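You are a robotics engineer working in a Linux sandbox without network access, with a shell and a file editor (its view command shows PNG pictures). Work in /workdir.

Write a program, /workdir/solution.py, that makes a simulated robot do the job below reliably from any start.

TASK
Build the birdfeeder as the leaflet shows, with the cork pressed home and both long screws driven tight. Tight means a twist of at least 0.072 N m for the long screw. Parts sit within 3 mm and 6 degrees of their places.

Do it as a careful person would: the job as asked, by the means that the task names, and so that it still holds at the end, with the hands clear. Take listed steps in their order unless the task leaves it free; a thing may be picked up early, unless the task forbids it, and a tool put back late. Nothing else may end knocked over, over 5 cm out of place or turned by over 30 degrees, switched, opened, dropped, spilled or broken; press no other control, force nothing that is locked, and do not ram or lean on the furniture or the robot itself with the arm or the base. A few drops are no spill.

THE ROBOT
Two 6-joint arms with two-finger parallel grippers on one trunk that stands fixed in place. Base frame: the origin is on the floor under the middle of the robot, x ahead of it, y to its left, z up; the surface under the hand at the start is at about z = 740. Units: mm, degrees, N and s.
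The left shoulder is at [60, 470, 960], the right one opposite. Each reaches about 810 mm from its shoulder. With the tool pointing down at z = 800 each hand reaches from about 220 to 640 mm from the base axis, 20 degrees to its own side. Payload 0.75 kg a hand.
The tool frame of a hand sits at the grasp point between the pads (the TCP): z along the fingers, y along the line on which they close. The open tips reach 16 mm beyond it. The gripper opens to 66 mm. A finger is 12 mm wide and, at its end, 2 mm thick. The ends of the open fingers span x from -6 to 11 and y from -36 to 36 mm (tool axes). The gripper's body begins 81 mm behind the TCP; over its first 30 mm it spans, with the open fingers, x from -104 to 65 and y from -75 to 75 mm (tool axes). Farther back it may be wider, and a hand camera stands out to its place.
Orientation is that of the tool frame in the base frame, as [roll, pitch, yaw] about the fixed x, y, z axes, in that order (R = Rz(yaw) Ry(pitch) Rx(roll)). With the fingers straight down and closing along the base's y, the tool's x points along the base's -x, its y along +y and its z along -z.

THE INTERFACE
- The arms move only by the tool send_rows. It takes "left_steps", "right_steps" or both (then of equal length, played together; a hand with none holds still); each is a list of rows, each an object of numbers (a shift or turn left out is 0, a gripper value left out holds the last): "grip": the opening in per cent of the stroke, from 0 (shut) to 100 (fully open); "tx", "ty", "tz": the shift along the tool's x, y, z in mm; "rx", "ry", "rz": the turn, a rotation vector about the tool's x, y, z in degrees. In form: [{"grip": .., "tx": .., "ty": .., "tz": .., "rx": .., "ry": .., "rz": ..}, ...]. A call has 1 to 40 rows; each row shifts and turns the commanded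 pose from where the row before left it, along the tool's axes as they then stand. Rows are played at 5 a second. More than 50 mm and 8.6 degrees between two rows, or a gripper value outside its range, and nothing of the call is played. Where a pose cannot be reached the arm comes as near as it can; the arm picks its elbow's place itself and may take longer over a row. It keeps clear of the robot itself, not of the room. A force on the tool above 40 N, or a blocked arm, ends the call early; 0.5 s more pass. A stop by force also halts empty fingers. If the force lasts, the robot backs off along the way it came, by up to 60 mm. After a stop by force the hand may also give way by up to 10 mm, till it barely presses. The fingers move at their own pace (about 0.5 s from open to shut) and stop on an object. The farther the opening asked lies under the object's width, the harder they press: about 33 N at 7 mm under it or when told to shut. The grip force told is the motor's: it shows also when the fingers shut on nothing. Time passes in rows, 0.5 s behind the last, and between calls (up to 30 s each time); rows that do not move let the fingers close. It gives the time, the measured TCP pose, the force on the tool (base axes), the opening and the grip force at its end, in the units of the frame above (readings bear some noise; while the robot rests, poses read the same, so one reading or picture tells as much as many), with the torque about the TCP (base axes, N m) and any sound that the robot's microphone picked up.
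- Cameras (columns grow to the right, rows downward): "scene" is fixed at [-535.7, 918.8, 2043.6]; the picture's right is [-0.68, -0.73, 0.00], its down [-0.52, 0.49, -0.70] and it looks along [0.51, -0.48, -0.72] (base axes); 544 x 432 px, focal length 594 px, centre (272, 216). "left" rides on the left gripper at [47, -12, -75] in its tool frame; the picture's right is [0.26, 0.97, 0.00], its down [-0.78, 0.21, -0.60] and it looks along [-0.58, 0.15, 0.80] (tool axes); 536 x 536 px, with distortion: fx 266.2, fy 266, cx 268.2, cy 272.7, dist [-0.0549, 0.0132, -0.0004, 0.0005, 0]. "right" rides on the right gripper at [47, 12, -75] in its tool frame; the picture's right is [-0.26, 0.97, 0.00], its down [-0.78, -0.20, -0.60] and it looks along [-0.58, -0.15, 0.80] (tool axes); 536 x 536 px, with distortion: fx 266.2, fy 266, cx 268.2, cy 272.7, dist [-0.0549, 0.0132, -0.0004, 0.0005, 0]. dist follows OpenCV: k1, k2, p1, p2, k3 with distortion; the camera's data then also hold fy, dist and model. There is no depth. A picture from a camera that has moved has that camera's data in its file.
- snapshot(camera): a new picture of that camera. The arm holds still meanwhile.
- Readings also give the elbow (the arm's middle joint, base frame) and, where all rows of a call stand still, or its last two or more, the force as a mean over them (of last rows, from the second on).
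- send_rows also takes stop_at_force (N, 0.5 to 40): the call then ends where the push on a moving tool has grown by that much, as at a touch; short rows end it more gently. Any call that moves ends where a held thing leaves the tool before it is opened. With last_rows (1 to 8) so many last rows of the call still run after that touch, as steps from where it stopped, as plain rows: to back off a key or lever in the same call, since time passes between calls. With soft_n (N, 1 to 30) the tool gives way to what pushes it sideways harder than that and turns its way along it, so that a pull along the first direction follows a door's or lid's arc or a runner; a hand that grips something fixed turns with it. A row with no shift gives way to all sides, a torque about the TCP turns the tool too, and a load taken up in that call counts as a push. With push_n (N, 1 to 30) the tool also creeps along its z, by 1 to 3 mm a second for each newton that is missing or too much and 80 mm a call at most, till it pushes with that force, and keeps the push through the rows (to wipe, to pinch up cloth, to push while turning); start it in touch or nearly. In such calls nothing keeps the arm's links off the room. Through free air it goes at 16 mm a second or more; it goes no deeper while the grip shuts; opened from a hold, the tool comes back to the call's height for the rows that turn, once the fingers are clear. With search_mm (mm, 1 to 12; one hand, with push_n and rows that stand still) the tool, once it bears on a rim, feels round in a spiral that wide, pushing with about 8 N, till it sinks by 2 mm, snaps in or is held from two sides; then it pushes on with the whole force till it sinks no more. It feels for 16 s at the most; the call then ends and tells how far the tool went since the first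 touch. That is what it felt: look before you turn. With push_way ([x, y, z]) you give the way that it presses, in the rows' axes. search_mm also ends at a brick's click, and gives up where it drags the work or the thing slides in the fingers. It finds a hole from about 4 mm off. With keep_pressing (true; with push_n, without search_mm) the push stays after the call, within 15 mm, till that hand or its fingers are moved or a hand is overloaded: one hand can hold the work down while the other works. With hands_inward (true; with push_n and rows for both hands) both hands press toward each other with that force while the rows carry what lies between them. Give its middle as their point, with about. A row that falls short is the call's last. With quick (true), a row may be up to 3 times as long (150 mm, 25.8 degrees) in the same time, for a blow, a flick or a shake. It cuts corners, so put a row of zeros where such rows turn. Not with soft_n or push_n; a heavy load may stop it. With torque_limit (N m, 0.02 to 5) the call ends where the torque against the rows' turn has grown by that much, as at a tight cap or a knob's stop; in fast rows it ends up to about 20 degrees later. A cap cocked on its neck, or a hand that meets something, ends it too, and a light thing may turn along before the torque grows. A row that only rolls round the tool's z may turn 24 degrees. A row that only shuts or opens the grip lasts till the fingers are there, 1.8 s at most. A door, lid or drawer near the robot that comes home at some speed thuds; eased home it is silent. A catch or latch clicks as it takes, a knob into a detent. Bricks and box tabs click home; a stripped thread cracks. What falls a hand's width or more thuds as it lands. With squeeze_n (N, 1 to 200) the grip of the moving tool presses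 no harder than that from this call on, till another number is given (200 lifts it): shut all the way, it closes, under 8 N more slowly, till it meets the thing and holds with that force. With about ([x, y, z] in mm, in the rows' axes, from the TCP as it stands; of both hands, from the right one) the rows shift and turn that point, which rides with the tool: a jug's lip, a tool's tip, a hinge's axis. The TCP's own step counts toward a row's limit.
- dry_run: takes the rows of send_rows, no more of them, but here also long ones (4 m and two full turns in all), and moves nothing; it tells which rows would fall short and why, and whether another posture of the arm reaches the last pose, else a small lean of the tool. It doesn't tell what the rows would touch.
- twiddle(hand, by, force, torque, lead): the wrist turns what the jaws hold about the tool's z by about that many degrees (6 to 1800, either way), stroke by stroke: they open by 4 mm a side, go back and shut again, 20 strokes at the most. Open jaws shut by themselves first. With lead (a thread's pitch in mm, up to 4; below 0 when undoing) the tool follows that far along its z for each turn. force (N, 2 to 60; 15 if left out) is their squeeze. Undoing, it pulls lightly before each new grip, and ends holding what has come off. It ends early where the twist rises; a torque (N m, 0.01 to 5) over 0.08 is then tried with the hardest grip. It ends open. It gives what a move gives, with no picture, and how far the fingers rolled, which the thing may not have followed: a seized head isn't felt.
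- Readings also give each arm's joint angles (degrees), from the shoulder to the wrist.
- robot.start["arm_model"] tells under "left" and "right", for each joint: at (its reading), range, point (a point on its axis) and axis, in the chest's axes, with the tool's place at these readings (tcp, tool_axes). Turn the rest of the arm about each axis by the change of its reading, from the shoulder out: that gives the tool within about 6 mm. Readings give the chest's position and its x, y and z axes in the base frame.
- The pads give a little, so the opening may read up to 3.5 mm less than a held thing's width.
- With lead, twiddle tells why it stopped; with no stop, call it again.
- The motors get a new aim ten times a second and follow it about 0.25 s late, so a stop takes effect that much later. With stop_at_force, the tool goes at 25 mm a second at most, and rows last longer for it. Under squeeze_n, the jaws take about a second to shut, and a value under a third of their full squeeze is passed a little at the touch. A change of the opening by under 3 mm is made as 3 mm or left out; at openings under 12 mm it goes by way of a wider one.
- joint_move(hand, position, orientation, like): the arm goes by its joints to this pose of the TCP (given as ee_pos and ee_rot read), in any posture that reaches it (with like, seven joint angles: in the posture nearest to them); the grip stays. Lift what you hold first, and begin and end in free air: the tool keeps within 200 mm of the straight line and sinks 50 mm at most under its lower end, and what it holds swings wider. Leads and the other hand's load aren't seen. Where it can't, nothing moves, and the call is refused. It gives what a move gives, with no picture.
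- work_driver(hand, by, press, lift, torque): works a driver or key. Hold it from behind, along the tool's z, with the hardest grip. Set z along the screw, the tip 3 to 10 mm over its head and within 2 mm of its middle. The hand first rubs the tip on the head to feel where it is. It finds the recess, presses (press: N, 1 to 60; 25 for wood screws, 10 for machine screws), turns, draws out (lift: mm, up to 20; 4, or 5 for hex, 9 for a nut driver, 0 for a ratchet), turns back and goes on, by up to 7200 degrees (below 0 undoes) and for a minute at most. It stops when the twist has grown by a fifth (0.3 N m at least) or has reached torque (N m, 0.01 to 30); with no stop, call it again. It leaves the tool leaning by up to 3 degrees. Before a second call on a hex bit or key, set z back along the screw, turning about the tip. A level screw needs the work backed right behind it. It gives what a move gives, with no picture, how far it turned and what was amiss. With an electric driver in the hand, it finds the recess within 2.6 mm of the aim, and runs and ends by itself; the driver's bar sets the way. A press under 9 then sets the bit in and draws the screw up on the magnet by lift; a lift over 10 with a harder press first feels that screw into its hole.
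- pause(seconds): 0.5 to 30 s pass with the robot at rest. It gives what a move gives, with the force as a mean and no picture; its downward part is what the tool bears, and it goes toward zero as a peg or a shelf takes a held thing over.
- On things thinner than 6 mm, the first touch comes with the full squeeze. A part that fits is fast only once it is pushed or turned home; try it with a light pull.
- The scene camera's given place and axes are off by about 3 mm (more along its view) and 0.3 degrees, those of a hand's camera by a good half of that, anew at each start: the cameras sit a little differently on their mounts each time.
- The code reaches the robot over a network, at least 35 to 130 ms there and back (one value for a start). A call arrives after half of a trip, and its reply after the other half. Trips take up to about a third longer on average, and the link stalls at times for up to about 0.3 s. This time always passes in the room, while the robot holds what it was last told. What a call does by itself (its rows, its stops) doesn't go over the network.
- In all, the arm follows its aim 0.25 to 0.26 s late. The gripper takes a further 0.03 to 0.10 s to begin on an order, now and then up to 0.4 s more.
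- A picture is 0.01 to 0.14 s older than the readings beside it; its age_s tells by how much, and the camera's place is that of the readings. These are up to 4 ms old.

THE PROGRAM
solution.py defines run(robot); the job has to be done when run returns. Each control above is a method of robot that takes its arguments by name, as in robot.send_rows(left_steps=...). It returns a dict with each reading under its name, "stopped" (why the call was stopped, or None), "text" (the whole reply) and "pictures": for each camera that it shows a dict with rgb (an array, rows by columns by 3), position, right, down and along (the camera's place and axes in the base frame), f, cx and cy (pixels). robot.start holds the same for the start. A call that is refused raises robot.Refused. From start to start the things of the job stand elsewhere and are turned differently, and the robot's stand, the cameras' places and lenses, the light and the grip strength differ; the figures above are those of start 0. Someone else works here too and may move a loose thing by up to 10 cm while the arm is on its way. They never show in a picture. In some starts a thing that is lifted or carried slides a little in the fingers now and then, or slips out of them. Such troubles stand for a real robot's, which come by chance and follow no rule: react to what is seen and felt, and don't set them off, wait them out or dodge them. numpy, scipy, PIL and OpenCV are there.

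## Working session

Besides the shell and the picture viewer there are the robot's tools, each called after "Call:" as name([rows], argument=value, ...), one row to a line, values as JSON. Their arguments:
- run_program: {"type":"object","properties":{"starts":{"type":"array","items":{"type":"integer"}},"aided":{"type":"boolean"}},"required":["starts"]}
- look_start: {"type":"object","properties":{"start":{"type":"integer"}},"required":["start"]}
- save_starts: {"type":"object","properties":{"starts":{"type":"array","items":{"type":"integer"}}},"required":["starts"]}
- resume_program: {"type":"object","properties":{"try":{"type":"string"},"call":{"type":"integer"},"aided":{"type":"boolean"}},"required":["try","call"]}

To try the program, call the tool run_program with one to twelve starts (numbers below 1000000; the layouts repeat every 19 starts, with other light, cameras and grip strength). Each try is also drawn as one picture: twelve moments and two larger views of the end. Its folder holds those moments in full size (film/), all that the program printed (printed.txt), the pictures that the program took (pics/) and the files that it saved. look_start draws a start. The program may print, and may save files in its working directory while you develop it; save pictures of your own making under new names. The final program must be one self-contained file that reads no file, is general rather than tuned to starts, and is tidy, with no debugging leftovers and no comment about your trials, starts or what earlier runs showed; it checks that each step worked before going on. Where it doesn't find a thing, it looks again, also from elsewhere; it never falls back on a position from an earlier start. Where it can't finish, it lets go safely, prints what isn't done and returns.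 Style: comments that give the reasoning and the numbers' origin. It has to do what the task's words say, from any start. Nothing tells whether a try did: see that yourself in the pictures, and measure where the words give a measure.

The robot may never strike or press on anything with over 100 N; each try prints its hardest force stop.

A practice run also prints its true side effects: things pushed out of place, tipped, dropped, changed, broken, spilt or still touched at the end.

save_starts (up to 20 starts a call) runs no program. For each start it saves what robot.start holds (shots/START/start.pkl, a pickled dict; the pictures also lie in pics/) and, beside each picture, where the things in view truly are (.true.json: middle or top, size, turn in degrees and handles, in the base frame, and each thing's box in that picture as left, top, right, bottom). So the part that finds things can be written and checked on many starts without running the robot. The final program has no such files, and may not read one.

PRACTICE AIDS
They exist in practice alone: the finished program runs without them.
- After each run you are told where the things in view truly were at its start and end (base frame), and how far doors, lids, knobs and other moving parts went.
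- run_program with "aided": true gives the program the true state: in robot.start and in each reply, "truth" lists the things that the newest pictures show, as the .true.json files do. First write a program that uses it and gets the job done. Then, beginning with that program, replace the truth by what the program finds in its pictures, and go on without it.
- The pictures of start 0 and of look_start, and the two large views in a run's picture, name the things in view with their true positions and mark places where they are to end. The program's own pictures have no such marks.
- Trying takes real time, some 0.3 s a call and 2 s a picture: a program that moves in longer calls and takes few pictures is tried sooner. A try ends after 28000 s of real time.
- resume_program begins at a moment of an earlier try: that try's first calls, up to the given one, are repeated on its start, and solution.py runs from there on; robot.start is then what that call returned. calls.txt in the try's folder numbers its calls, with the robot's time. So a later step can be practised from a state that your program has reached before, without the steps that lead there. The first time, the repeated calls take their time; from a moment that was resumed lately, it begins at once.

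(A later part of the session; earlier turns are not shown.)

Call:
run_program(starts=[38,39,41,42,43,44,45,48,49,51], aided=true)

```text
start 38: the program ran to its end; ended at 61 s after 22 calls; force stops 0; side effects: none; picture: runs/027_start38/film.png
truly, at the start (base frame, mm): feeder base middle [447.0, 30.0, 754.0], turned -104.0 degrees; seed wedge middle [261.0, 10.0, 756.0], turned -78.0 degrees; feeder gable middle [453.0, 395.0, 790.0], turned -99.0 degrees; clear pane middle [410.0, 265.0, 782.0], turned -90.0 degrees; feeder perch middle [215.0, 283.0, 746.0], turned -91.0 degrees; feeder gable middle [261.0, 479.0, 790.0], turned -115.0 degrees; clear pane middle [470.0, 265.0, 782.0], turned -90.0 degrees; feeder perch middle [368.0, 313.0, 746.0], turned -92.0 degrees; green feeder roof middle [255.0, -278.0, 761.0], turned -84.0 degrees; feeder hanger middle [411.0, -225.0, 771.0], turned -105.0 degrees; filler cork middle [216.0, 136.0, 752.0], turned 28.0 degrees; long screw middle [480.0, -160.0, 812.0], turned -90.0 degrees; long screw middle [480.0, -210.0, 812.0], turned -90.0 degrees; electric cross screwdriver middle [479.0, -333.0, 899.0], turned -90.0 degrees; way bar (green end pushed in: it drives in; red: o middle [474.0, -333.0, 848.0], slid to 5.0 (shut -5.0, open 5.0); leaflet middle [746.0, 182.0, 873.0], turned -87.0 degrees
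truly, at the end (base frame, mm): feeder base middle [447.0, 30.0, 754.0], turned -104.0 degrees; seed wedge middle [261.0, 10.0, 756.0], turned -78.0 degrees; feeder gable middle [453.0, 395.0, 790.0], turned -99.0 degrees; clear pane middle [410.0, 265.0, 782.0], turned -90.0 degrees; feeder perch middle [215.0, 283.0, 746.0], turned -91.0 degrees; feeder gable middle [261.0, 479.0, 790.0], turned -115.0 degrees; clear pane middle [470.0, 265.0, 782.0], turned -90.0 degrees; feeder perch middle [368.0, 313.0, 746.0], turned -92.0 degrees; green feeder roof middle [255.0, -278.0, 761.0], turned -84.0 degrees; feeder hanger middle [411.0, -225.0, 771.0], turned -105.0 degrees; filler cork middle [216.0, 136.0, 752.0], turned 28.0 degrees; long screw middle [480.0, -160.0, 812.0], turned -90.0 degrees; long screw middle [480.0, -210.0, 812.0], turned -90.0 degrees; electric cross screwdriver middle [479.0, -333.0, 899.0], turned -90.0 degrees; cross screwdriver middle [480.0, -416.0, 841.0], turned -90.0 degrees; way bar (green end pushed in: it drives in; red: o middle [474.0, -333.0, 848.0], slid to 5.0 (shut -5.0, open 5.0)
truly, parts that move: way bar (green end pushed in: it drives in; red: o slides from -5 (shut) to 5 (open) mm: 5 at the start, 5 to 5 on the way, 5 at the end
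Stopped: the left camera did not find the base. Not done: finding the kit, placing the base, fitting the wedge, fitting the perch, fitting the gable, fitting the pane, fitting the roof, fitting the cork, pressing the cork, fitting the hanger, fitting the screw, driving the screws.
calls 22 sim 61 real 58 cpu 9 MB 237

start 39: the program ran to its end; ended at 1351 s after 567 calls; force stops 0; side effects: none; picture: runs/027_start39/film.png
truly, at the start (base frame, mm): feeder base middle [467.0, 62.0, 754.0], turned 90.0 degrees; seed wedge middle [246.0, 108.0, 756.0], turned -82.0 degrees; feeder gable middle [495.0, 433.0, 790.0], turned -121.0 degrees; clear pane middle [460.0, 265.0, 782.0], turned -90.0 degrees; feeder perch middle [261.0, 302.0, 746.0], turned -89.0 degrees; feeder gable middle [364.0, 489.0, 790.0], turned -107.0 degrees; clear pane middle [520.0, 265.0, 782.0], turned -90.0 degrees; feeder perch middle [390.0, 337.0, 746.0], turned -88.0 degrees; green feeder roof middle [312.0, -206.0, 761.0], turned -90.0 degrees; feeder hanger middle [444.0, -233.0, 771.0], turned -96.0 degrees; filler cork middle [489.0, -102.0, 752.0], turned 147.0 degrees; long screw middle [530.0, -160.0, 812.0], turned -90.0 degrees; long screw middle [530.0, -210.0, 812.0], turned -90.0 degrees; electric cross screwdriver middle [529.0, -333.0, 899.0], turned -90.0 degrees; way bar (green end pushed in: it drives in; red: o middle [524.0, -333.0, 848.0], slid to 5.0 (shut -5.0, open 5.0); cross screwdriver middle [530.0, -416.0, 841.0], turned -90.0 degrees
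truly, at the end (base frame, mm): feeder base middle [339.0, 39.0, 754.0], turned 91.0 degrees; feeder gable middle [338.0, 114.0, 806.0], turned -89.0 degrees; feeder perch middle [246.0, 37.0, 756.0], turned -89.0 degrees; feeder gable middle [341.0, -37.0, 806.0], turned 91.0 degrees; feeder perch middle [433.0, 39.0, 756.0], turned -89.0 degrees; green feeder roof middle [340.0, 39.0, 853.0], turned -89.0 degrees; feeder hanger middle [340.0, 39.0, 905.0], turned 91.0 degrees; filler cork middle [340.0, 39.0, 874.0], turned -152.0 degrees; long screw middle [490.0, 159.0, 748.0], turned -12.0 degrees; electric cross screwdriver middle [529.0, -333.0, 899.0], turned -90.0 degrees; cross screwdriver middle [530.0, -416.0, 841.0], turned -90.0 degrees; way bar (green end pushed in: it drives in; red: o middle [524.0, -333.0, 848.0], slid to 5.0 (shut -5.0, open 5.0)
truly, parts that move: way bar (green end pushed in: it drives in; red: o slides from -5 (shut) to 5 (open) mm: 5 at the start, 5 to 5 on the way, 5 at the end; electric cross screwdriver shaft turns from 0 (shut) to 360 (open) degrees: 0 at the start, 0 to 0 on the way, 0 at the end
the screw: the screw does not go in
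the screw: the right arm cannot reach
the screw: it is out of reach
the screw: it is out of reach
the screw: it is out of reach
the screw: it is out of reach
Stopped: gave up on the screw. Not done: fitting the screw, driving the screws.
calls 567 sim 1351 real 1645 cpu 119 MB 388

start 41: the program ran to its end; ended at 1495 s after 595 calls; force stops 0; side effects: none; picture: runs/027_start41/film.png
truly, at the start (base frame, mm): feeder base middle [498.0, -21.0, 754.0], turned -175.0 degrees; seed wedge middle [408.0, 261.0, 756.0], turned -102.0 degrees; feeder gable middle [512.0, 352.0, 790.0], turned -63.0 degrees; clear pane middle [460.0, 215.0, 782.0], turned -90.0 degrees; feeder perch middle [239.0, 136.0, 746.0], turned -105.0 degrees; feeder gable middle [392.0, 377.0, 790.0], turned -83.0 degrees; clear pane middle [520.0, 215.0, 782.0], turned -90.0 degrees; feeder perch middle [349.0, 240.0, 756.0], turned -90.0 degrees; green feeder roof middle [367.0, -282.0, 761.0], turned -108.0 degrees; feeder hanger middle [671.0, -225.0, 771.0], turned -89.0 degrees; filler cork middle [258.0, -112.0, 752.0], turned -75.0 degrees; long screw middle [530.0, -210.0, 812.0], turned -90.0 degrees; long screw middle [530.0, -260.0, 812.0], turned -90.0 degrees; electric cross screwdriver middle [529.0, -383.0, 899.0], turned -90.0 degrees; way bar (green end pushed in: it drives in; red: o middle [524.0, -383.0, 848.0], slid to 5.0 (shut -5.0, open 5.0); electric cross screwdriver shaft middle [530.0, -383.0, 795.0], turned to 0.0 degrees (shut 0.0, open 360.0)
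truly, at the end (base frame, mm): feeder base middle [336.0, -158.0, 754.0], turned -94.0 degrees; feeder gable middle [340.0, -83.0, 806.0], turned -94.0 degrees; feeder perch middle [242.0, -151.0, 756.0], turned -94.0 degrees; feeder gable middle [331.0, -233.0, 806.0], turned 86.0 degrees; feeder perch middle [430.0, -163.0, 756.0], turned -94.0 degrees; green feeder roof middle [336.0, -158.0, 853.0], turned -94.0 degrees; feeder hanger middle [336.0, -157.0, 905.0], turned -95.0 degrees; filler cork middle [336.0, -158.0, 874.0], turned -80.0 degrees; long screw middle [331.0, -233.0, 815.0], turned 89.0 degrees; long screw middle [340.0, -83.0, 815.0], turned -110.0 degrees; electric cross screwdriver middle [533.0, -383.0, 899.0], turned -90.0 degrees; cross screwdriver middle [530.0, -466.0, 841.0], turned -90.0 degrees; way bar (green end pushed in: it drives in; red: o middle [527.0, -383.0, 849.0], slid to 5.0 (shut -5.0, open 5.0); electric cross screwdriver shaft middle [530.0, -382.0, 795.0], turned to -6370.4 degrees (shut 0.0, open 360.0)
truly, parts that move: way bar (green end pushed in: it drives in; red: o slides from -5 (shut) to 5 (open) mm: 5 at the start, 5 to 5 on the way, 5 at the end; electric cross screwdriver shaft turns from 0 (shut) to 360 (open) degrees: 0 at the start, -6370.4 to 0 on the way, -6370.4 at the end
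the pane: the grasp missed the pane
the screw: the screw sticks
The birdfeeder is built.
calls 595 sim 1495 real 1616 cpu 131 MB 384

start 42: the program ran to its end; ended at 1561 s after 637 calls; force stops 0; side effects: feeder screw is still touched; picture: runs/027_start42/film.png
truly, at the start (base frame, mm): feeder base middle [511.0, 14.0, 754.0], turned 29.0 degrees; seed wedge middle [309.0, 90.0, 756.0], turned -73.0 degrees; feeder gable middle [456.0, 488.0, 790.0], turned -81.0 degrees; clear pane middle [510.0, 265.0, 782.0], turned -90.0 degrees; feeder perch middle [341.0, 290.0, 756.0], turned -90.0 degrees; feeder gable middle [335.0, 442.0, 790.0], turned -61.0 degrees; clear pane middle [570.0, 265.0, 782.0], turned -90.0 degrees; feeder perch middle [463.0, 290.0, 746.0], turned -88.0 degrees; green feeder roof middle [340.0, -278.0, 761.0], turned -92.0 degrees; feeder hanger middle [465.0, -258.0, 771.0], turned -96.0 degrees; filler cork middle [322.0, -8.0, 752.0], turned -100.0 degrees; long screw middle [580.0, -160.0, 812.0], turned -90.0 degrees; long screw middle [580.0, -210.0, 812.0], turned -90.0 degrees; electric cross screwdriver middle [579.0, -333.0, 899.0], turned -90.0 degrees; way bar (green end pushed in: it drives in; red: o middle [574.0, -333.0, 848.0], slid to 5.0 (shut -5.0, open 5.0); electric cross screwdriver shaft middle [580.0, -333.0, 795.0], turned to 0.0 degrees (shut 0.0, open 360.0)
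truly, at the end (base frame, mm): feeder base middle [349.0, 14.0, 754.0], turned 93.0 degrees; feeder gable middle [344.0, 89.0, 806.0], turned -86.0 degrees; feeder perch middle [254.0, 8.0, 756.0], turned -87.0 degrees; feeder perch middle [443.0, 19.0, 756.0], turned -87.0 degrees; green feeder roof middle [349.0, 13.0, 853.0], turned -86.0 degrees; feeder hanger middle [356.0, -13.0, 905.0], turned -91.0 degrees; filler cork middle [349.0, 13.0, 874.0], turned -96.0 degrees; long screw middle [580.0, -160.0, 812.0], turned -90.0 degrees; long screw middle [238.0, -469.0, 1063.0], turned -84.0 degrees; cross screwdriver middle [580.0, -416.0, 841.0], turned -90.0 degrees; electric cross screwdriver middle [579.0, -333.0, 899.0], turned -90.0 degrees; way bar (green end pushed in: it drives in; red: o middle [574.0, -333.0, 848.0], slid to 5.0 (shut -5.0, open 5.0)
truly, parts that move: way bar (green end pushed in: it drives in; red: o slides from -5 (shut) to 5 (open) mm: 5 at the start, 5 to 5 on the way, 5 at the end; electric cross screwdriver shaft turns from 0 (shut) to 360 (open) degrees: 0 at the start, 0 to 0 on the way, 0 at the end
the screw: the screw sticks
the screw: the screw does not go in
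the screw: the screw does not go in
the screw: the screw does not go in
the screw: the grasp missed the screw
Stopped: gave up on the screw. Not done: fitting the screw, driving the screws.
calls 637 sim 1561 real 2383 cpu 119 MB 373

start 43: the program ran to its end; ended at 1816 s after 778 calls; force stops 0; side effects: feeder screw is still touched; picture: runs/027_start43/film.png
truly, at the start (base frame, mm): feeder base middle [443.0, 48.0, 754.0], turned -79.0 degrees; seed wedge middle [255.0, 87.0, 756.0], turned -109.0 degrees; feeder gable middle [473.0, 521.0, 790.0], turned -72.0 degrees; clear pane middle [460.0, 315.0, 782.0], turned -90.0 degrees; feeder perch middle [244.0, 327.0, 746.0], turned -78.0 degrees; feeder gable middle [309.0, 494.0, 790.0], turned -82.0 degrees; clear pane middle [520.0, 315.0, 782.0], turned -90.0 degrees; feeder perch middle [349.0, 340.0, 756.0], turned -90.0 degrees; green feeder roof middle [305.0, -219.0, 761.0], turned -92.0 degrees; feeder hanger middle [428.0, -191.0, 771.0], turned -85.0 degrees; filler cork middle [403.0, 250.0, 752.0], turned -101.0 degrees; long screw middle [530.0, -110.0, 812.0], turned -90.0 degrees; long screw middle [530.0, -160.0, 812.0], turned -90.0 degrees; electric cross screwdriver middle [529.0, -283.0, 899.0], turned -90.0 degrees; way bar (green end pushed in: it drives in; red: o middle [524.0, -283.0, 848.0], slid to 5.0 (shut -5.0, open 5.0); electric cross screwdriver shaft middle [530.0, -283.0, 795.0], turned to 0.0 degrees (shut 0.0, open 360.0)
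truly, at the end (base frame, mm): feeder base middle [335.0, 30.0, 754.0], turned -89.0 degrees; seed wedge middle [335.0, 30.0, 772.0], turned -89.0 degrees; feeder gable middle [334.0, 105.0, 806.0], turned -89.0 degrees; feeder perch middle [241.0, 27.0, 756.0], turned -89.0 degrees; feeder gable middle [337.0, -45.0, 806.0], turned 91.0 degrees; clear pane middle [300.0, 30.0, 812.0], turned -89.0 degrees; feeder perch middle [429.0, 30.0, 756.0], turned -89.0 degrees; green feeder roof middle [336.0, 31.0, 853.0], turned -89.0 degrees; feeder hanger middle [318.0, 33.0, 886.0], turned -109.0 degrees; filler cork middle [336.0, 31.0, 874.0], turned -100.0 degrees; long screw middle [331.0, -48.0, 970.0], turned 55.0 degrees; long screw middle [334.0, 105.0, 820.0], turned -52.0 degrees; electric cross screwdriver middle [529.0, -283.0, 899.0], turned -90.0 degrees; way bar (green end pushed in: it drives in; red: o middle [524.0, -283.0, 848.0], slid to 5.0 (shut -5.0, open 5.0); electric cross screwdriver shaft middle [530.0, -283.0, 795.0], turned to 0.0 degrees (shut 0.0, open 360.0); cross screwdriver middle [530.0, -366.0, 841.0], turned -90.0 degrees
truly, parts that move: way bar (green end pushed in: it drives in; red: o slides from -5 (shut) to 5 (open) mm: 5 at the start, 5 to 5 on the way, 5 at the end; electric cross screwdriver shaft turns from 0 (shut) to 360 (open) degrees: 0 at the start, 0 to 0 on the way, 0 at the end
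the screw: the screw sticks
the screw: the right arm cannot reach
the screw: the screw does not go in
the screw: the screw does not go in
the screw: the screw does not go in
the screw: the screw does not go in
the screw: the screw does not go in
the screw: the screw does not go in
stopped by cfg
calls 778 sim 1816 real 2164 cpu 135 MB 386

start 44: the program ran to its end; ended at 1223 s after 499 calls; force stops 0; side effects: none; picture: runs/027_start44/film.png
truly, at the start (base frame, mm): feeder base middle [438.0, -23.0, 754.0], turned -90.0 degrees; seed wedge middle [247.0, 4.0, 756.0], turned -106.0 degrees; feeder gable middle [499.0, 350.0, 790.0], turned -83.0 degrees; clear pane middle [460.0, 215.0, 782.0], turned -90.0 degrees; feeder perch middle [394.0, 224.0, 746.0], turned -95.0 degrees; feeder gable middle [273.0, 407.0, 790.0], turned -118.0 degrees; clear pane middle [520.0, 215.0, 782.0], turned -90.0 degrees; feeder perch middle [349.0, 240.0, 756.0], turned -90.0 degrees; green feeder roof middle [333.0, -361.0, 761.0], turned -113.0 degrees; feeder hanger middle [708.0, -209.0, 771.0], turned 23.0 degrees; filler cork middle [390.0, -194.0, 752.0], turned 177.0 degrees; long screw middle [530.0, -210.0, 812.0], turned -90.0 degrees; long screw middle [530.0, -260.0, 812.0], turned -90.0 degrees; electric cross screwdriver middle [529.0, -383.0, 899.0], turned -90.0 degrees; way bar (green end pushed in: it drives in; red: o middle [524.0, -383.0, 848.0], slid to 5.0 (shut -5.0, open 5.0); cross screwdriver middle [530.0, -466.0, 841.0], turned -90.0 degrees
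truly, at the end (base frame, mm): feeder base middle [340.0, -165.0, 754.0], turned -92.0 degrees; feeder gable middle [342.0, -90.0, 806.0], turned -92.0 degrees; feeder perch middle [434.0, -167.0, 756.0], turned 88.0 degrees; feeder gable middle [338.0, -240.0, 806.0], turned 88.0 degrees; feeder perch middle [245.0, -161.0, 756.0], turned -92.0 degrees; green feeder roof middle [339.0, -164.0, 853.0], turned -92.0 degrees; feeder hanger middle [339.0, -164.0, 905.0], turned 88.0 degrees; filler cork middle [339.0, -164.0, 874.0], turned 177.0 degrees; long screw middle [342.0, -90.0, 815.0], turned -132.0 degrees; long screw middle [337.0, -240.0, 815.0], turned -110.0 degrees; electric cross screwdriver middle [532.0, -385.0, 899.0], turned -90.0 degrees; cross screwdriver middle [530.0, -466.0, 841.0], turned -90.0 degrees; way bar (green end pushed in: it drives in; red: o middle [526.0, -384.0, 849.0], slid to 5.0 (shut -5.0, open 5.0); electric cross screwdriver shaft middle [530.0, -383.0, 795.0], turned to -4942.1 degrees (shut 0.0, open 360.0)
truly, parts that move: way bar (green end pushed in: it drives in; red: o slides from -5 (shut) to 5 (open) mm: 5 at the start, 5 to 5 on the way, 5 at the end; electric cross screwdriver shaft turns from 0 (shut) to 360 (open) degrees: 0 at the start, -4942.1 to 0 on the way, -4942.1 at the end
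The birdfeeder is built.
calls 499 sim 1223 real 1335 cpu 94 MB 388

start 45: the program ran to its end; ended at 725 s after 276 calls; force stops 0; side effects: none; picture: runs/027_start45/film.png
truly, at the start (base frame, mm): feeder base middle [487.0, 21.0, 754.0], turned -146.0 degrees; seed wedge middle [263.0, 14.0, 756.0], turned -86.0 degrees; feeder gable middle [554.0, 413.0, 790.0], turned -104.0 degrees; clear pane middle [460.0, 265.0, 782.0], turned -90.0 degrees; feeder perch middle [258.0, 306.0, 746.0], turned -93.0 degrees; feeder gable middle [449.0, 487.0, 790.0], turned -106.0 degrees; clear pane middle [520.0, 265.0, 782.0], turned -90.0 degrees; feeder perch middle [414.0, 294.0, 746.0], turned -87.0 degrees; green feeder roof middle [340.0, -299.0, 761.0], turned -89.0 degrees; feeder hanger middle [463.0, -308.0, 771.0], turned -93.0 degrees; filler cork middle [631.0, -182.0, 752.0], turned -16.0 degrees; long screw middle [530.0, -160.0, 812.0], turned -90.0 degrees; long screw middle [530.0, -210.0, 812.0], turned -90.0 degrees; electric cross screwdriver middle [529.0, -333.0, 899.0], turned -90.0 degrees; electric cross screwdriver shaft middle [530.0, -333.0, 795.0], turned to 0.0 degrees (shut 0.0, open 360.0); cross screwdriver middle [530.0, -416.0, 841.0], turned -90.0 degrees
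truly, at the end (base frame, mm): feeder base middle [343.0, 34.0, 754.0], turned -92.0 degrees; seed wedge middle [343.0, 34.0, 772.0], turned -92.0 degrees; feeder gable middle [345.0, 109.0, 806.0], turned -92.0 degrees; feeder perch middle [248.0, 36.0, 756.0], turned -91.0 degrees; feeder gable middle [341.0, -41.0, 806.0], turned 88.0 degrees; clear pane middle [307.0, 35.0, 812.0], turned -92.0 degrees; green feeder roof middle [342.0, 34.0, 853.0], turned -91.0 degrees; feeder hanger middle [463.0, -308.0, 771.0], turned -93.0 degrees; filler cork middle [631.0, -182.0, 752.0], turned -16.0 degrees; long screw middle [530.0, -210.0, 812.0], turned -90.0 degrees; cross screwdriver middle [530.0, -416.0, 841.0], turned -90.0 degrees; electric cross screwdriver middle [529.0, -333.0, 899.0], turned -90.0 degrees; way bar (green end pushed in: it drives in; red: o middle [524.0, -333.0, 848.0], slid to 5.0 (shut -5.0, open 5.0); electric cross screwdriver shaft middle [530.0, -333.0, 795.0], turned to 0.0 degrees (shut 0.0, open 360.0)
truly, parts that move: electric cross screwdriver shaft turns from 0 (shut) to 360 (open) degrees: 0 at the start, 0 to 0 on the way, 0 at the end; way bar (green end pushed in: it drives in; red: o slides from -5 (shut) to 5 (open) mm: 5 at the start, 5 to 5 on the way, 5 at the end
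the cork: it is out of reach
the cork: it is out of reach
the cork: it is out of reach
the cork: it is out of reach
the cork: it is out of reach
the cork: it is out of reach
the cork: it is out of reach
the cork: it is out of reach
Stopped: gave up on the cork. Not done: fitting the cork, pressing the cork, fitting the hanger, fitting the screw, driving the screws.
calls 276 sim 725 real 719 cpu 74 MB 385

start 48: the program ran to its end; ended at 1608 s after 658 calls; force stops 0; side effects: none; picture: runs/027_start48/film.png
truly, at the start (base frame, mm): feeder base middle [477.0, 77.0, 754.0], turned 103.0 degrees; seed wedge middle [285.0, 160.0, 756.0], turned -95.0 degrees; feeder gable middle [541.0, 487.0, 790.0], turned -107.0 degrees; clear pane middle [460.0, 315.0, 782.0], turned -90.0 degrees; feeder perch middle [254.0, 378.0, 746.0], turned -105.0 degrees; feeder gable middle [423.0, 447.0, 790.0], turned -86.0 degrees; clear pane middle [520.0, 315.0, 782.0], turned -90.0 degrees; feeder perch middle [349.0, 340.0, 756.0], turned -90.0 degrees; green feeder roof middle [300.0, -227.0, 761.0], turned -96.0 degrees; feeder hanger middle [461.0, -195.0, 771.0], turned -98.0 degrees; filler cork middle [288.0, -9.0, 752.0], turned -72.0 degrees; long screw middle [530.0, -110.0, 812.0], turned -90.0 degrees; long screw middle [530.0, -160.0, 812.0], turned -90.0 degrees; electric cross screwdriver middle [529.0, -282.0, 899.0], turned -90.0 degrees; leaflet middle [768.0, 224.0, 873.0], turned -99.0 degrees; cross screwdriver middle [530.0, -366.0, 841.0], turned -90.0 degrees
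truly, at the end (base frame, mm): feeder base middle [341.0, -161.0, 754.0], turned 89.0 degrees; feeder gable middle [343.0, -86.0, 806.0], turned -91.0 degrees; feeder perch middle [247.0, -159.0, 756.0], turned -91.0 degrees; feeder gable middle [341.0, -236.0, 806.0], turned 89.0 degrees; feeder perch middle [436.0, -162.0, 756.0], turned -91.0 degrees; green feeder roof middle [342.0, -160.0, 853.0], turned -91.0 degrees; feeder hanger middle [342.0, -160.0, 905.0], turned -91.0 degrees; filler cork middle [342.0, -160.0, 874.0], turned -75.0 degrees; long screw middle [340.0, -236.0, 815.0], turned -116.0 degrees; long screw middle [342.0, -86.0, 815.0], turned -116.0 degrees; cross screwdriver middle [530.0, -366.0, 841.0], turned -90.0 degrees; electric cross screwdriver middle [533.0, -285.0, 899.0], turned -90.0 degrees; electric cross screwdriver shaft middle [530.0, -283.0, 795.0], turned to -5073.4 degrees (shut 0.0, open 360.0)
truly, parts that move: way bar (green end pushed in: it drives in; red: o slides from -5 (shut) to 5 (open) mm: 5 at the start, 5 to 5 on the way, 5 at the end; electric cross screwdriver shaft turns from 0 (shut) to 360 (open) degrees: 0 at the start, -5073.4 to 0 on the way, -5073.4 at the end
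the hanger: the hanger does not lie true
the screw: the grasp missed the screw
the screw: the grasp missed the screw
the screw: the grasp missed the screw
The birdfeeder is built.
calls 658 sim 1608 real 1731 cpu 133 MB 384

start 49: the program ran to its end; ended at 1361 s after 545 calls; force stops 0; side effects: none; picture: runs/027_start49/film.png
truly, at the start (base frame, mm): feeder base middle [470.0, -36.0, 754.0], turned -95.0 degrees; seed wedge middle [270.0, -22.0, 756.0], turned -121.0 degrees; feeder gable middle [457.0, 403.0, 790.0], turned -81.0 degrees; clear pane middle [460.0, 215.0, 782.0], turned -90.0 degrees; feeder perch middle [257.0, 184.0, 746.0], turned -83.0 degrees; feeder gable middle [317.0, 401.0, 790.0], turned -65.0 degrees; clear pane middle [520.0, 215.0, 782.0], turned -90.0 degrees; feeder perch middle [400.0, 238.0, 746.0], turned -87.0 degrees; green feeder roof middle [387.0, -292.0, 761.0], turned -99.0 degrees; feeder hanger middle [637.0, -126.0, 771.0], turned 76.0 degrees; filler cork middle [262.0, -120.0, 752.0], turned -20.0 degrees; long screw middle [530.0, -210.0, 812.0], turned -90.0 degrees; long screw middle [530.0, -260.0, 812.0], turned -90.0 degrees; electric cross screwdriver middle [529.0, -383.0, 899.0], turned -90.0 degrees; cross screwdriver middle [530.0, -466.0, 841.0], turned -90.0 degrees; leaflet middle [725.0, 274.0, 873.0], turned -88.0 degrees
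truly, at the end (base frame, mm): feeder base middle [335.0, -162.0, 754.0], turned -92.0 degrees; seed wedge middle [334.0, -162.0, 772.0], turned 88.0 degrees; feeder gable middle [337.0, -87.0, 806.0], turned -92.0 degrees; feeder perch middle [240.0, -159.0, 756.0], turned -92.0 degrees; feeder gable middle [333.0, -237.0, 806.0], turned 88.0 degrees; clear pane middle [299.0, -161.0, 812.0], turned -92.0 degrees; feeder perch middle [429.0, -164.0, 756.0], turned -92.0 degrees; green feeder roof middle [335.0, -162.0, 853.0], turned -92.0 degrees; feeder hanger middle [335.0, -162.0, 905.0], turned 89.0 degrees; filler cork middle [335.0, -162.0, 874.0], turned -23.0 degrees; long screw middle [337.0, -87.0, 815.0], turned -128.0 degrees; long screw middle [333.0, -237.0, 815.0], turned -114.0 degrees; electric cross screwdriver middle [528.0, -383.0, 899.0], turned -91.0 degrees; cross screwdriver middle [530.0, -466.0, 841.0], turned -90.0 degrees; way bar (green end pushed in: it drives in; red: o middle [524.0, -383.0, 848.0], slid to 5.0 (shut -5.0, open 5.0); electric cross screwdriver shaft middle [530.0, -383.0, 795.0], turned to -4757.4 degrees (shut 0.0, open 360.0)
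truly, parts that move: way bar (green end pushed in: it drives in; red: o slides from -5 (shut) to 5 (open) mm: 5 at the start, 5 to 5 on the way, 5 at the end; electric cross screwdriver shaft turns from 0 (shut) to 360 (open) degrees: 0 at the start, -4757.4 to 0 on the way, -4757.4 at the end
The birdfeeder is built.
calls 545 sim 1360 real 1476 cpu 106 MB 374

start 51: the program ran to its end; ended at 1225 s after 523 calls; force stops 1, the hardest at 40 N; side effects: none; picture: runs/027_start51/film.png
truly, at the start (base frame, mm): feeder base middle [473.0, -37.0, 754.0], turned 101.0 degrees; seed wedge middle [296.0, 30.0, 756.0], turned -96.0 degrees; feeder gable middle [605.0, 326.0, 790.0], turned -97.0 degrees; clear pane middle [460.0, 215.0, 782.0], turned -90.0 degrees; feeder perch middle [229.0, 250.0, 746.0], turned -95.0 degrees; feeder gable middle [436.0, 354.0, 790.0], turned -91.0 degrees; clear pane middle [520.0, 215.0, 782.0], turned -90.0 degrees; feeder perch middle [381.0, 217.0, 746.0], turned -97.0 degrees; green feeder roof middle [295.0, -336.0, 761.0], turned -93.0 degrees; feeder hanger middle [447.0, -276.0, 771.0], turned -97.0 degrees; filler cork middle [253.0, -65.0, 752.0], turned -87.0 degrees; long screw middle [530.0, -210.0, 812.0], turned -90.0 degrees; long screw middle [530.0, -260.0, 812.0], turned -90.0 degrees; electric cross screwdriver middle [529.0, -383.0, 899.0], turned -90.0 degrees; cross screwdriver middle [530.0, -466.0, 841.0], turned -90.0 degrees
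truly, at the end (base frame, mm): feeder base middle [340.0, -155.0, 754.0], turned 88.0 degrees; feeder gable middle [343.0, -79.0, 806.0], turned -92.0 degrees; feeder perch middle [434.0, -157.0, 756.0], turned -92.0 degrees; feeder gable middle [337.0, -229.0, 806.0], turned 88.0 degrees; feeder perch middle [246.0, -150.0, 756.0], turned -92.0 degrees; green feeder roof middle [340.0, -154.0, 853.0], turned -92.0 degrees; feeder hanger middle [341.0, -154.0, 905.0], turned -92.0 degrees; filler cork middle [340.0, -154.0, 874.0], turned -118.0 degrees; long screw middle [343.0, -80.0, 815.0], turned -135.0 degrees; long screw middle [337.0, -230.0, 815.0], turned -112.0 degrees; electric cross screwdriver middle [532.0, -383.0, 899.0], turned -90.0 degrees; cross screwdriver middle [530.0, -466.0, 841.0], turned -90.0 degrees; way bar (green end pushed in: it drives in; red: o middle [526.0, -383.0, 849.0], slid to 5.0 (shut -5.0, open 5.0); electric cross screwdriver shaft middle [530.0, -382.0, 795.0], turned to -4848.7 degrees (shut 0.0, open 360.0)
truly, parts that move: way bar (green end pushed in: it drives in; red: o slides from -5 (shut) to 5 (open) mm: 5 at the start, 5 to 5 on the way, 5 at the end; electric cross screwdriver shaft turns from 0 (shut) to 360 (open) degrees: 0 at the start, -4848.7 to 0 on the way, -4848.7 at the end
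the roof: the grasp missed the roof
The birdfeeder is built.
calls 523 sim 1225 real 1355 cpu 99 MB 386
```

```bash
cd /workdir; cat tmp/pt_all.txt | cut -c1-330; grep -h -H "TROUBLE\|heard" runs/027_*/notes.txt | grep -v "click\|snap" | sed 's/runs.027_//; s/.notes.txt//' | cut -c1-120; cat runs/027_start38/notes.txt | head -20
```

```text
0  {'The birdfeeder is built.'} calls 451 pics 167 sim 981 cpu 17 wedr4 corl2 perl6 perl8 gabl0 gabl1 panl0 panl0 roor2 corl2 hanr4 scrr3 scrr4 drir1 drir0 ["5.23 [338. 30.] ['wedge', 'cork']"]
2  {'the cork: it is out of reach', 'Stopped: gave up on the cork. Not done: fitting the cork, pressing the cork, fitting the hanger, fitting the screw, driving the screws.'} calls 248 pics 96 sim 531 cpu 24 wedr4 wedr3 perl3 perl8 gabl0 gabl1 panl0 panl0 roor1 ["1.13 [338. 30.] ['wedge']"]
4  {'The birdfeeder is built.'} calls 452 pics 167 sim 986 cpu 44 wedr4 corl2 perl6 perl5 gabl0 gabl1 panl0 panl0 roor1 corl2 hanr2 scrr3 scrr4 drir1 drir0 ["6.02 [338. 30.] ['wedge', 'cork']"]
6  {'The birdfeeder is built.'} calls 423 pics 162 sim 871 cpu 39 wedl6 perl7 perl5 gabl0 gabl3 panl0 panl1 roor1 corr3 hanr5 scrr3 scrr4 drir1 drir0 ["5.00 [338. -10.] ['wedge']"]
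8  {'the base: no free way for the right arm', 'Stopped: gave up on the base. Not done: placing the base, fitting the wedge, fitting the perch, fitting the gable, fitting the pane, fitting the roof, fitting the cork, pressing the cork, fitting the hanger, fitting the screw, driving the screws.'} calls 65 pics 21 sim 142 cpu 58 w
10  {'The birdfeeder is built.'} calls 452 pics 167 sim 964 cpu 49 wedl3 corl1 perl3 perl8 gabl0 gabl1 panl0 panl0 roor1 corl3 hanr5 scrr3 scrr4 drir1 drir0 ["5.22 [338. 30.] ['wedge', 'cork']"]
12  {'The birdfeeder is built.'} calls 460 pics 172 sim 975 cpu 60 wedl28 corr2 wedl2 perl7 perl5 gabl0 gabl3 panl0 panl1 roor1 corr3 hanr5 scrr3 scrr4 drir1 drir0 ["10.70 [338. -10.] ['wedge', 'cork']"]
14  {'The birdfeeder is built.'} calls 449 pics 167 sim 957 cpu 65 wedl6 perl7 perl6 perl8 gabl0 gabl2 panl0 panl1 roor2 corl5 hanr4 scrr3 scrr4 drir1 drir0 ["6.15 [338. 10.] ['wedge', 'perch']"]
16  {'the hanger: it is out of reach', 'Stopped: gave up on the hanger. Not done: fitting the hanger, fitting the screw, driving the screws.'} calls 288 pics 109 sim 601 cpu 27 wedl5 perl5 perl8 gabl0 gabl1 panl0 panl0 roor1 corr3 ["1.10 [338. 30.] ['wedge']"]
18  {'The birdfeeder is built.'} calls 435 pics 162 sim 931 cpu 22 wedl8 perl5 perl8 gabl0 gabl1 panl0 panl0 roor2 corr3 hanr5 scrr3 scrr4 drir1 drir0 ["1.40 [338. 30.] ['wedge']"]
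1  {'The birdfeeder is built.'} calls 421 pics 162 sim 861 cpu 13 wedl8 perl6 perl8 gabl0 gabl1 panl0 panl0 roor1 corr5 hanr3 scrr3 scrr4 drir1 drir0 ["1.00 [338. 30.] ['wedge']"]
3  {'The birdfeeder is built.'} calls 485 pics 177 sim 1043 cpu 46 perl8 roor2 corr2 wedl7 perl6 perl5 gabl0 gabl2 panl0 panl1 roor2 corr3 hanr6 scrr3 scrr4 drir1 drir0 ["14.92 [338. 10.] ['perch', 'roof', 'cork']"]
5  {'The birdfeeder is built.'} calls 427 pics 162 sim 889 cpu 31 wedl4 perl3 perl8 gabl0 gabl1 panl0 panl0 roor1 corl2 hanr3 scrr3 scrr4 drir1 drir0 ["1.18 [338. 30.] ['wedge']"]
7  {'The birdfeeder is built.'} calls 431 pics 162 sim 935 cpu 39 wedr4 perl6 perl8 gabl0 gabl1 panl0 panl0 roor1 corr15 hanr4 scrr3 scrr4 drir1 drir0 ["2.43 [338. 30.] ['wedge']"]
9  {'Stopped: gave up on the base. Not done: placing the base, fitting the wedge, fitting the perch, fitting the gable, fitting the pane, fitting the roof, fitting the cork, pressing the cork, fitting the hanger, fitting the screw, driving the screws.', 'the base: the wedge is in the way and out of reach'} calls 4 pics 0 sim 11 
11  {'The birdfeeder is built.'} calls 461 pics 172 sim 975 cpu 67 wedr3 perl9 corr2 perl6 perl8 gabl0 gabl2 panl0 panl1 roor1 corr3 hanr7 scrr3 scrr4 drir1 drir0 ["10.08 [338. 10.] ['wedge', 'perch', 'cork']"]
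13  {'The birdfeeder is built.'} calls 451 pics 167 sim 1003 cpu 37 wedr3 corr2 perl7 perl8 gabl1 gabl3 panl0 panl1 roor1 corr3 hanr4 scrr3 scrr4 drir1 drir0 ["9.18 [338. -10.] ['wedge', 'cork']"]
15  {'driving a screw: the driver cannot reach', 'Stopped: gave up on driving a screw. Not done: driving the screws.'} calls 418 pics 152 sim 943 cpu 36 wedl4 corl3 perl4 perl8 gabl1 gabl1 panl0 panl0 roor2 corl2 hanr4 scrr3 scrr5 ["10.30 [328. 60.] ['wedge', 'cork']"]
17  {'Stopped: gave up on the base. Not done: placing the base, fitting the wedge, fitting the perch, fitting the gable, fitting the pane, fitting the roof, fitting the cork, pressing the cork, fitting the hanger, fitting the screw, driving the screws.', 'the base: the left arm cannot reach'} calls 63 pics 33 sim 81 cpu 10 wedl6
start39:493 1148 TROUBLE the screw the screw does not go in
start39:547 1280 TROUBLE the screw the right arm cannot reach
start39:555 1302 heard thud
start39:565 1321 TROUBLE the screw it is out of reach
start39:565 1321 TROUBLE the screw it is out of reach
start39:565 1321 TROUBLE the screw it is out of reach
start39:565 1321 TROUBLE the screw it is out of reach
start41:290  737 TROUBLE the pane the grasp missed the pane
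start41:442 1087 TROUBLE the screw the screw sticks
start42:422 1029 TROUBLE the screw the screw sticks
start42:478 1170 TROUBLE the screw the screw does not go in
start42:539 1320 TROUBLE the screw the screw does not go in
start42:600 1467 TROUBLE the screw the screw does not go in
start42:636 1552 TROUBLE the screw the grasp missed the screw
start43:408  993 TROUBLE the screw the screw sticks
start43:434 1086 TROUBLE the screw the right arm cannot reach
start43:522 1288 TROUBLE the screw the screw does not go in
start43:577 1406 TROUBLE the screw the screw does not go in
start43:625 1504 TROUBLE the screw the screw does not go in
start43:673 1602 TROUBLE the screw the screw does not go in
start43:726 1709 TROUBLE the screw the screw does not go in
start43:777 1813 TROUBLE the screw the screw does not go in
start45:273  696 TROUBLE the cork it is out of reach
start45:273  696 TROUBLE the cork it is out of reach
start45:273  696 TROUBLE the cork it is out of reach
start45:273  696 TROUBLE the cork it is out of reach
start45:273  696 TROUBLE the cork it is out of reach
start45:273  696 TROUBLE the cork it is out of reach
start45:273  696 TROUBLE the cork it is out of reach
start45:273  696 TROUBLE the cork it is out of reach
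start48:372  904 TROUBLE the hanger the hanger does not lie true
start48:422  992 TROUBLE the screw the grasp missed the screw
start48:449 1063 TROUBLE the screw the grasp missed the screw
start48:526 1259 TROUBLE the screw the grasp missed the screw
start51:260  618 TROUBLE the roof the grasp missed the roof
```

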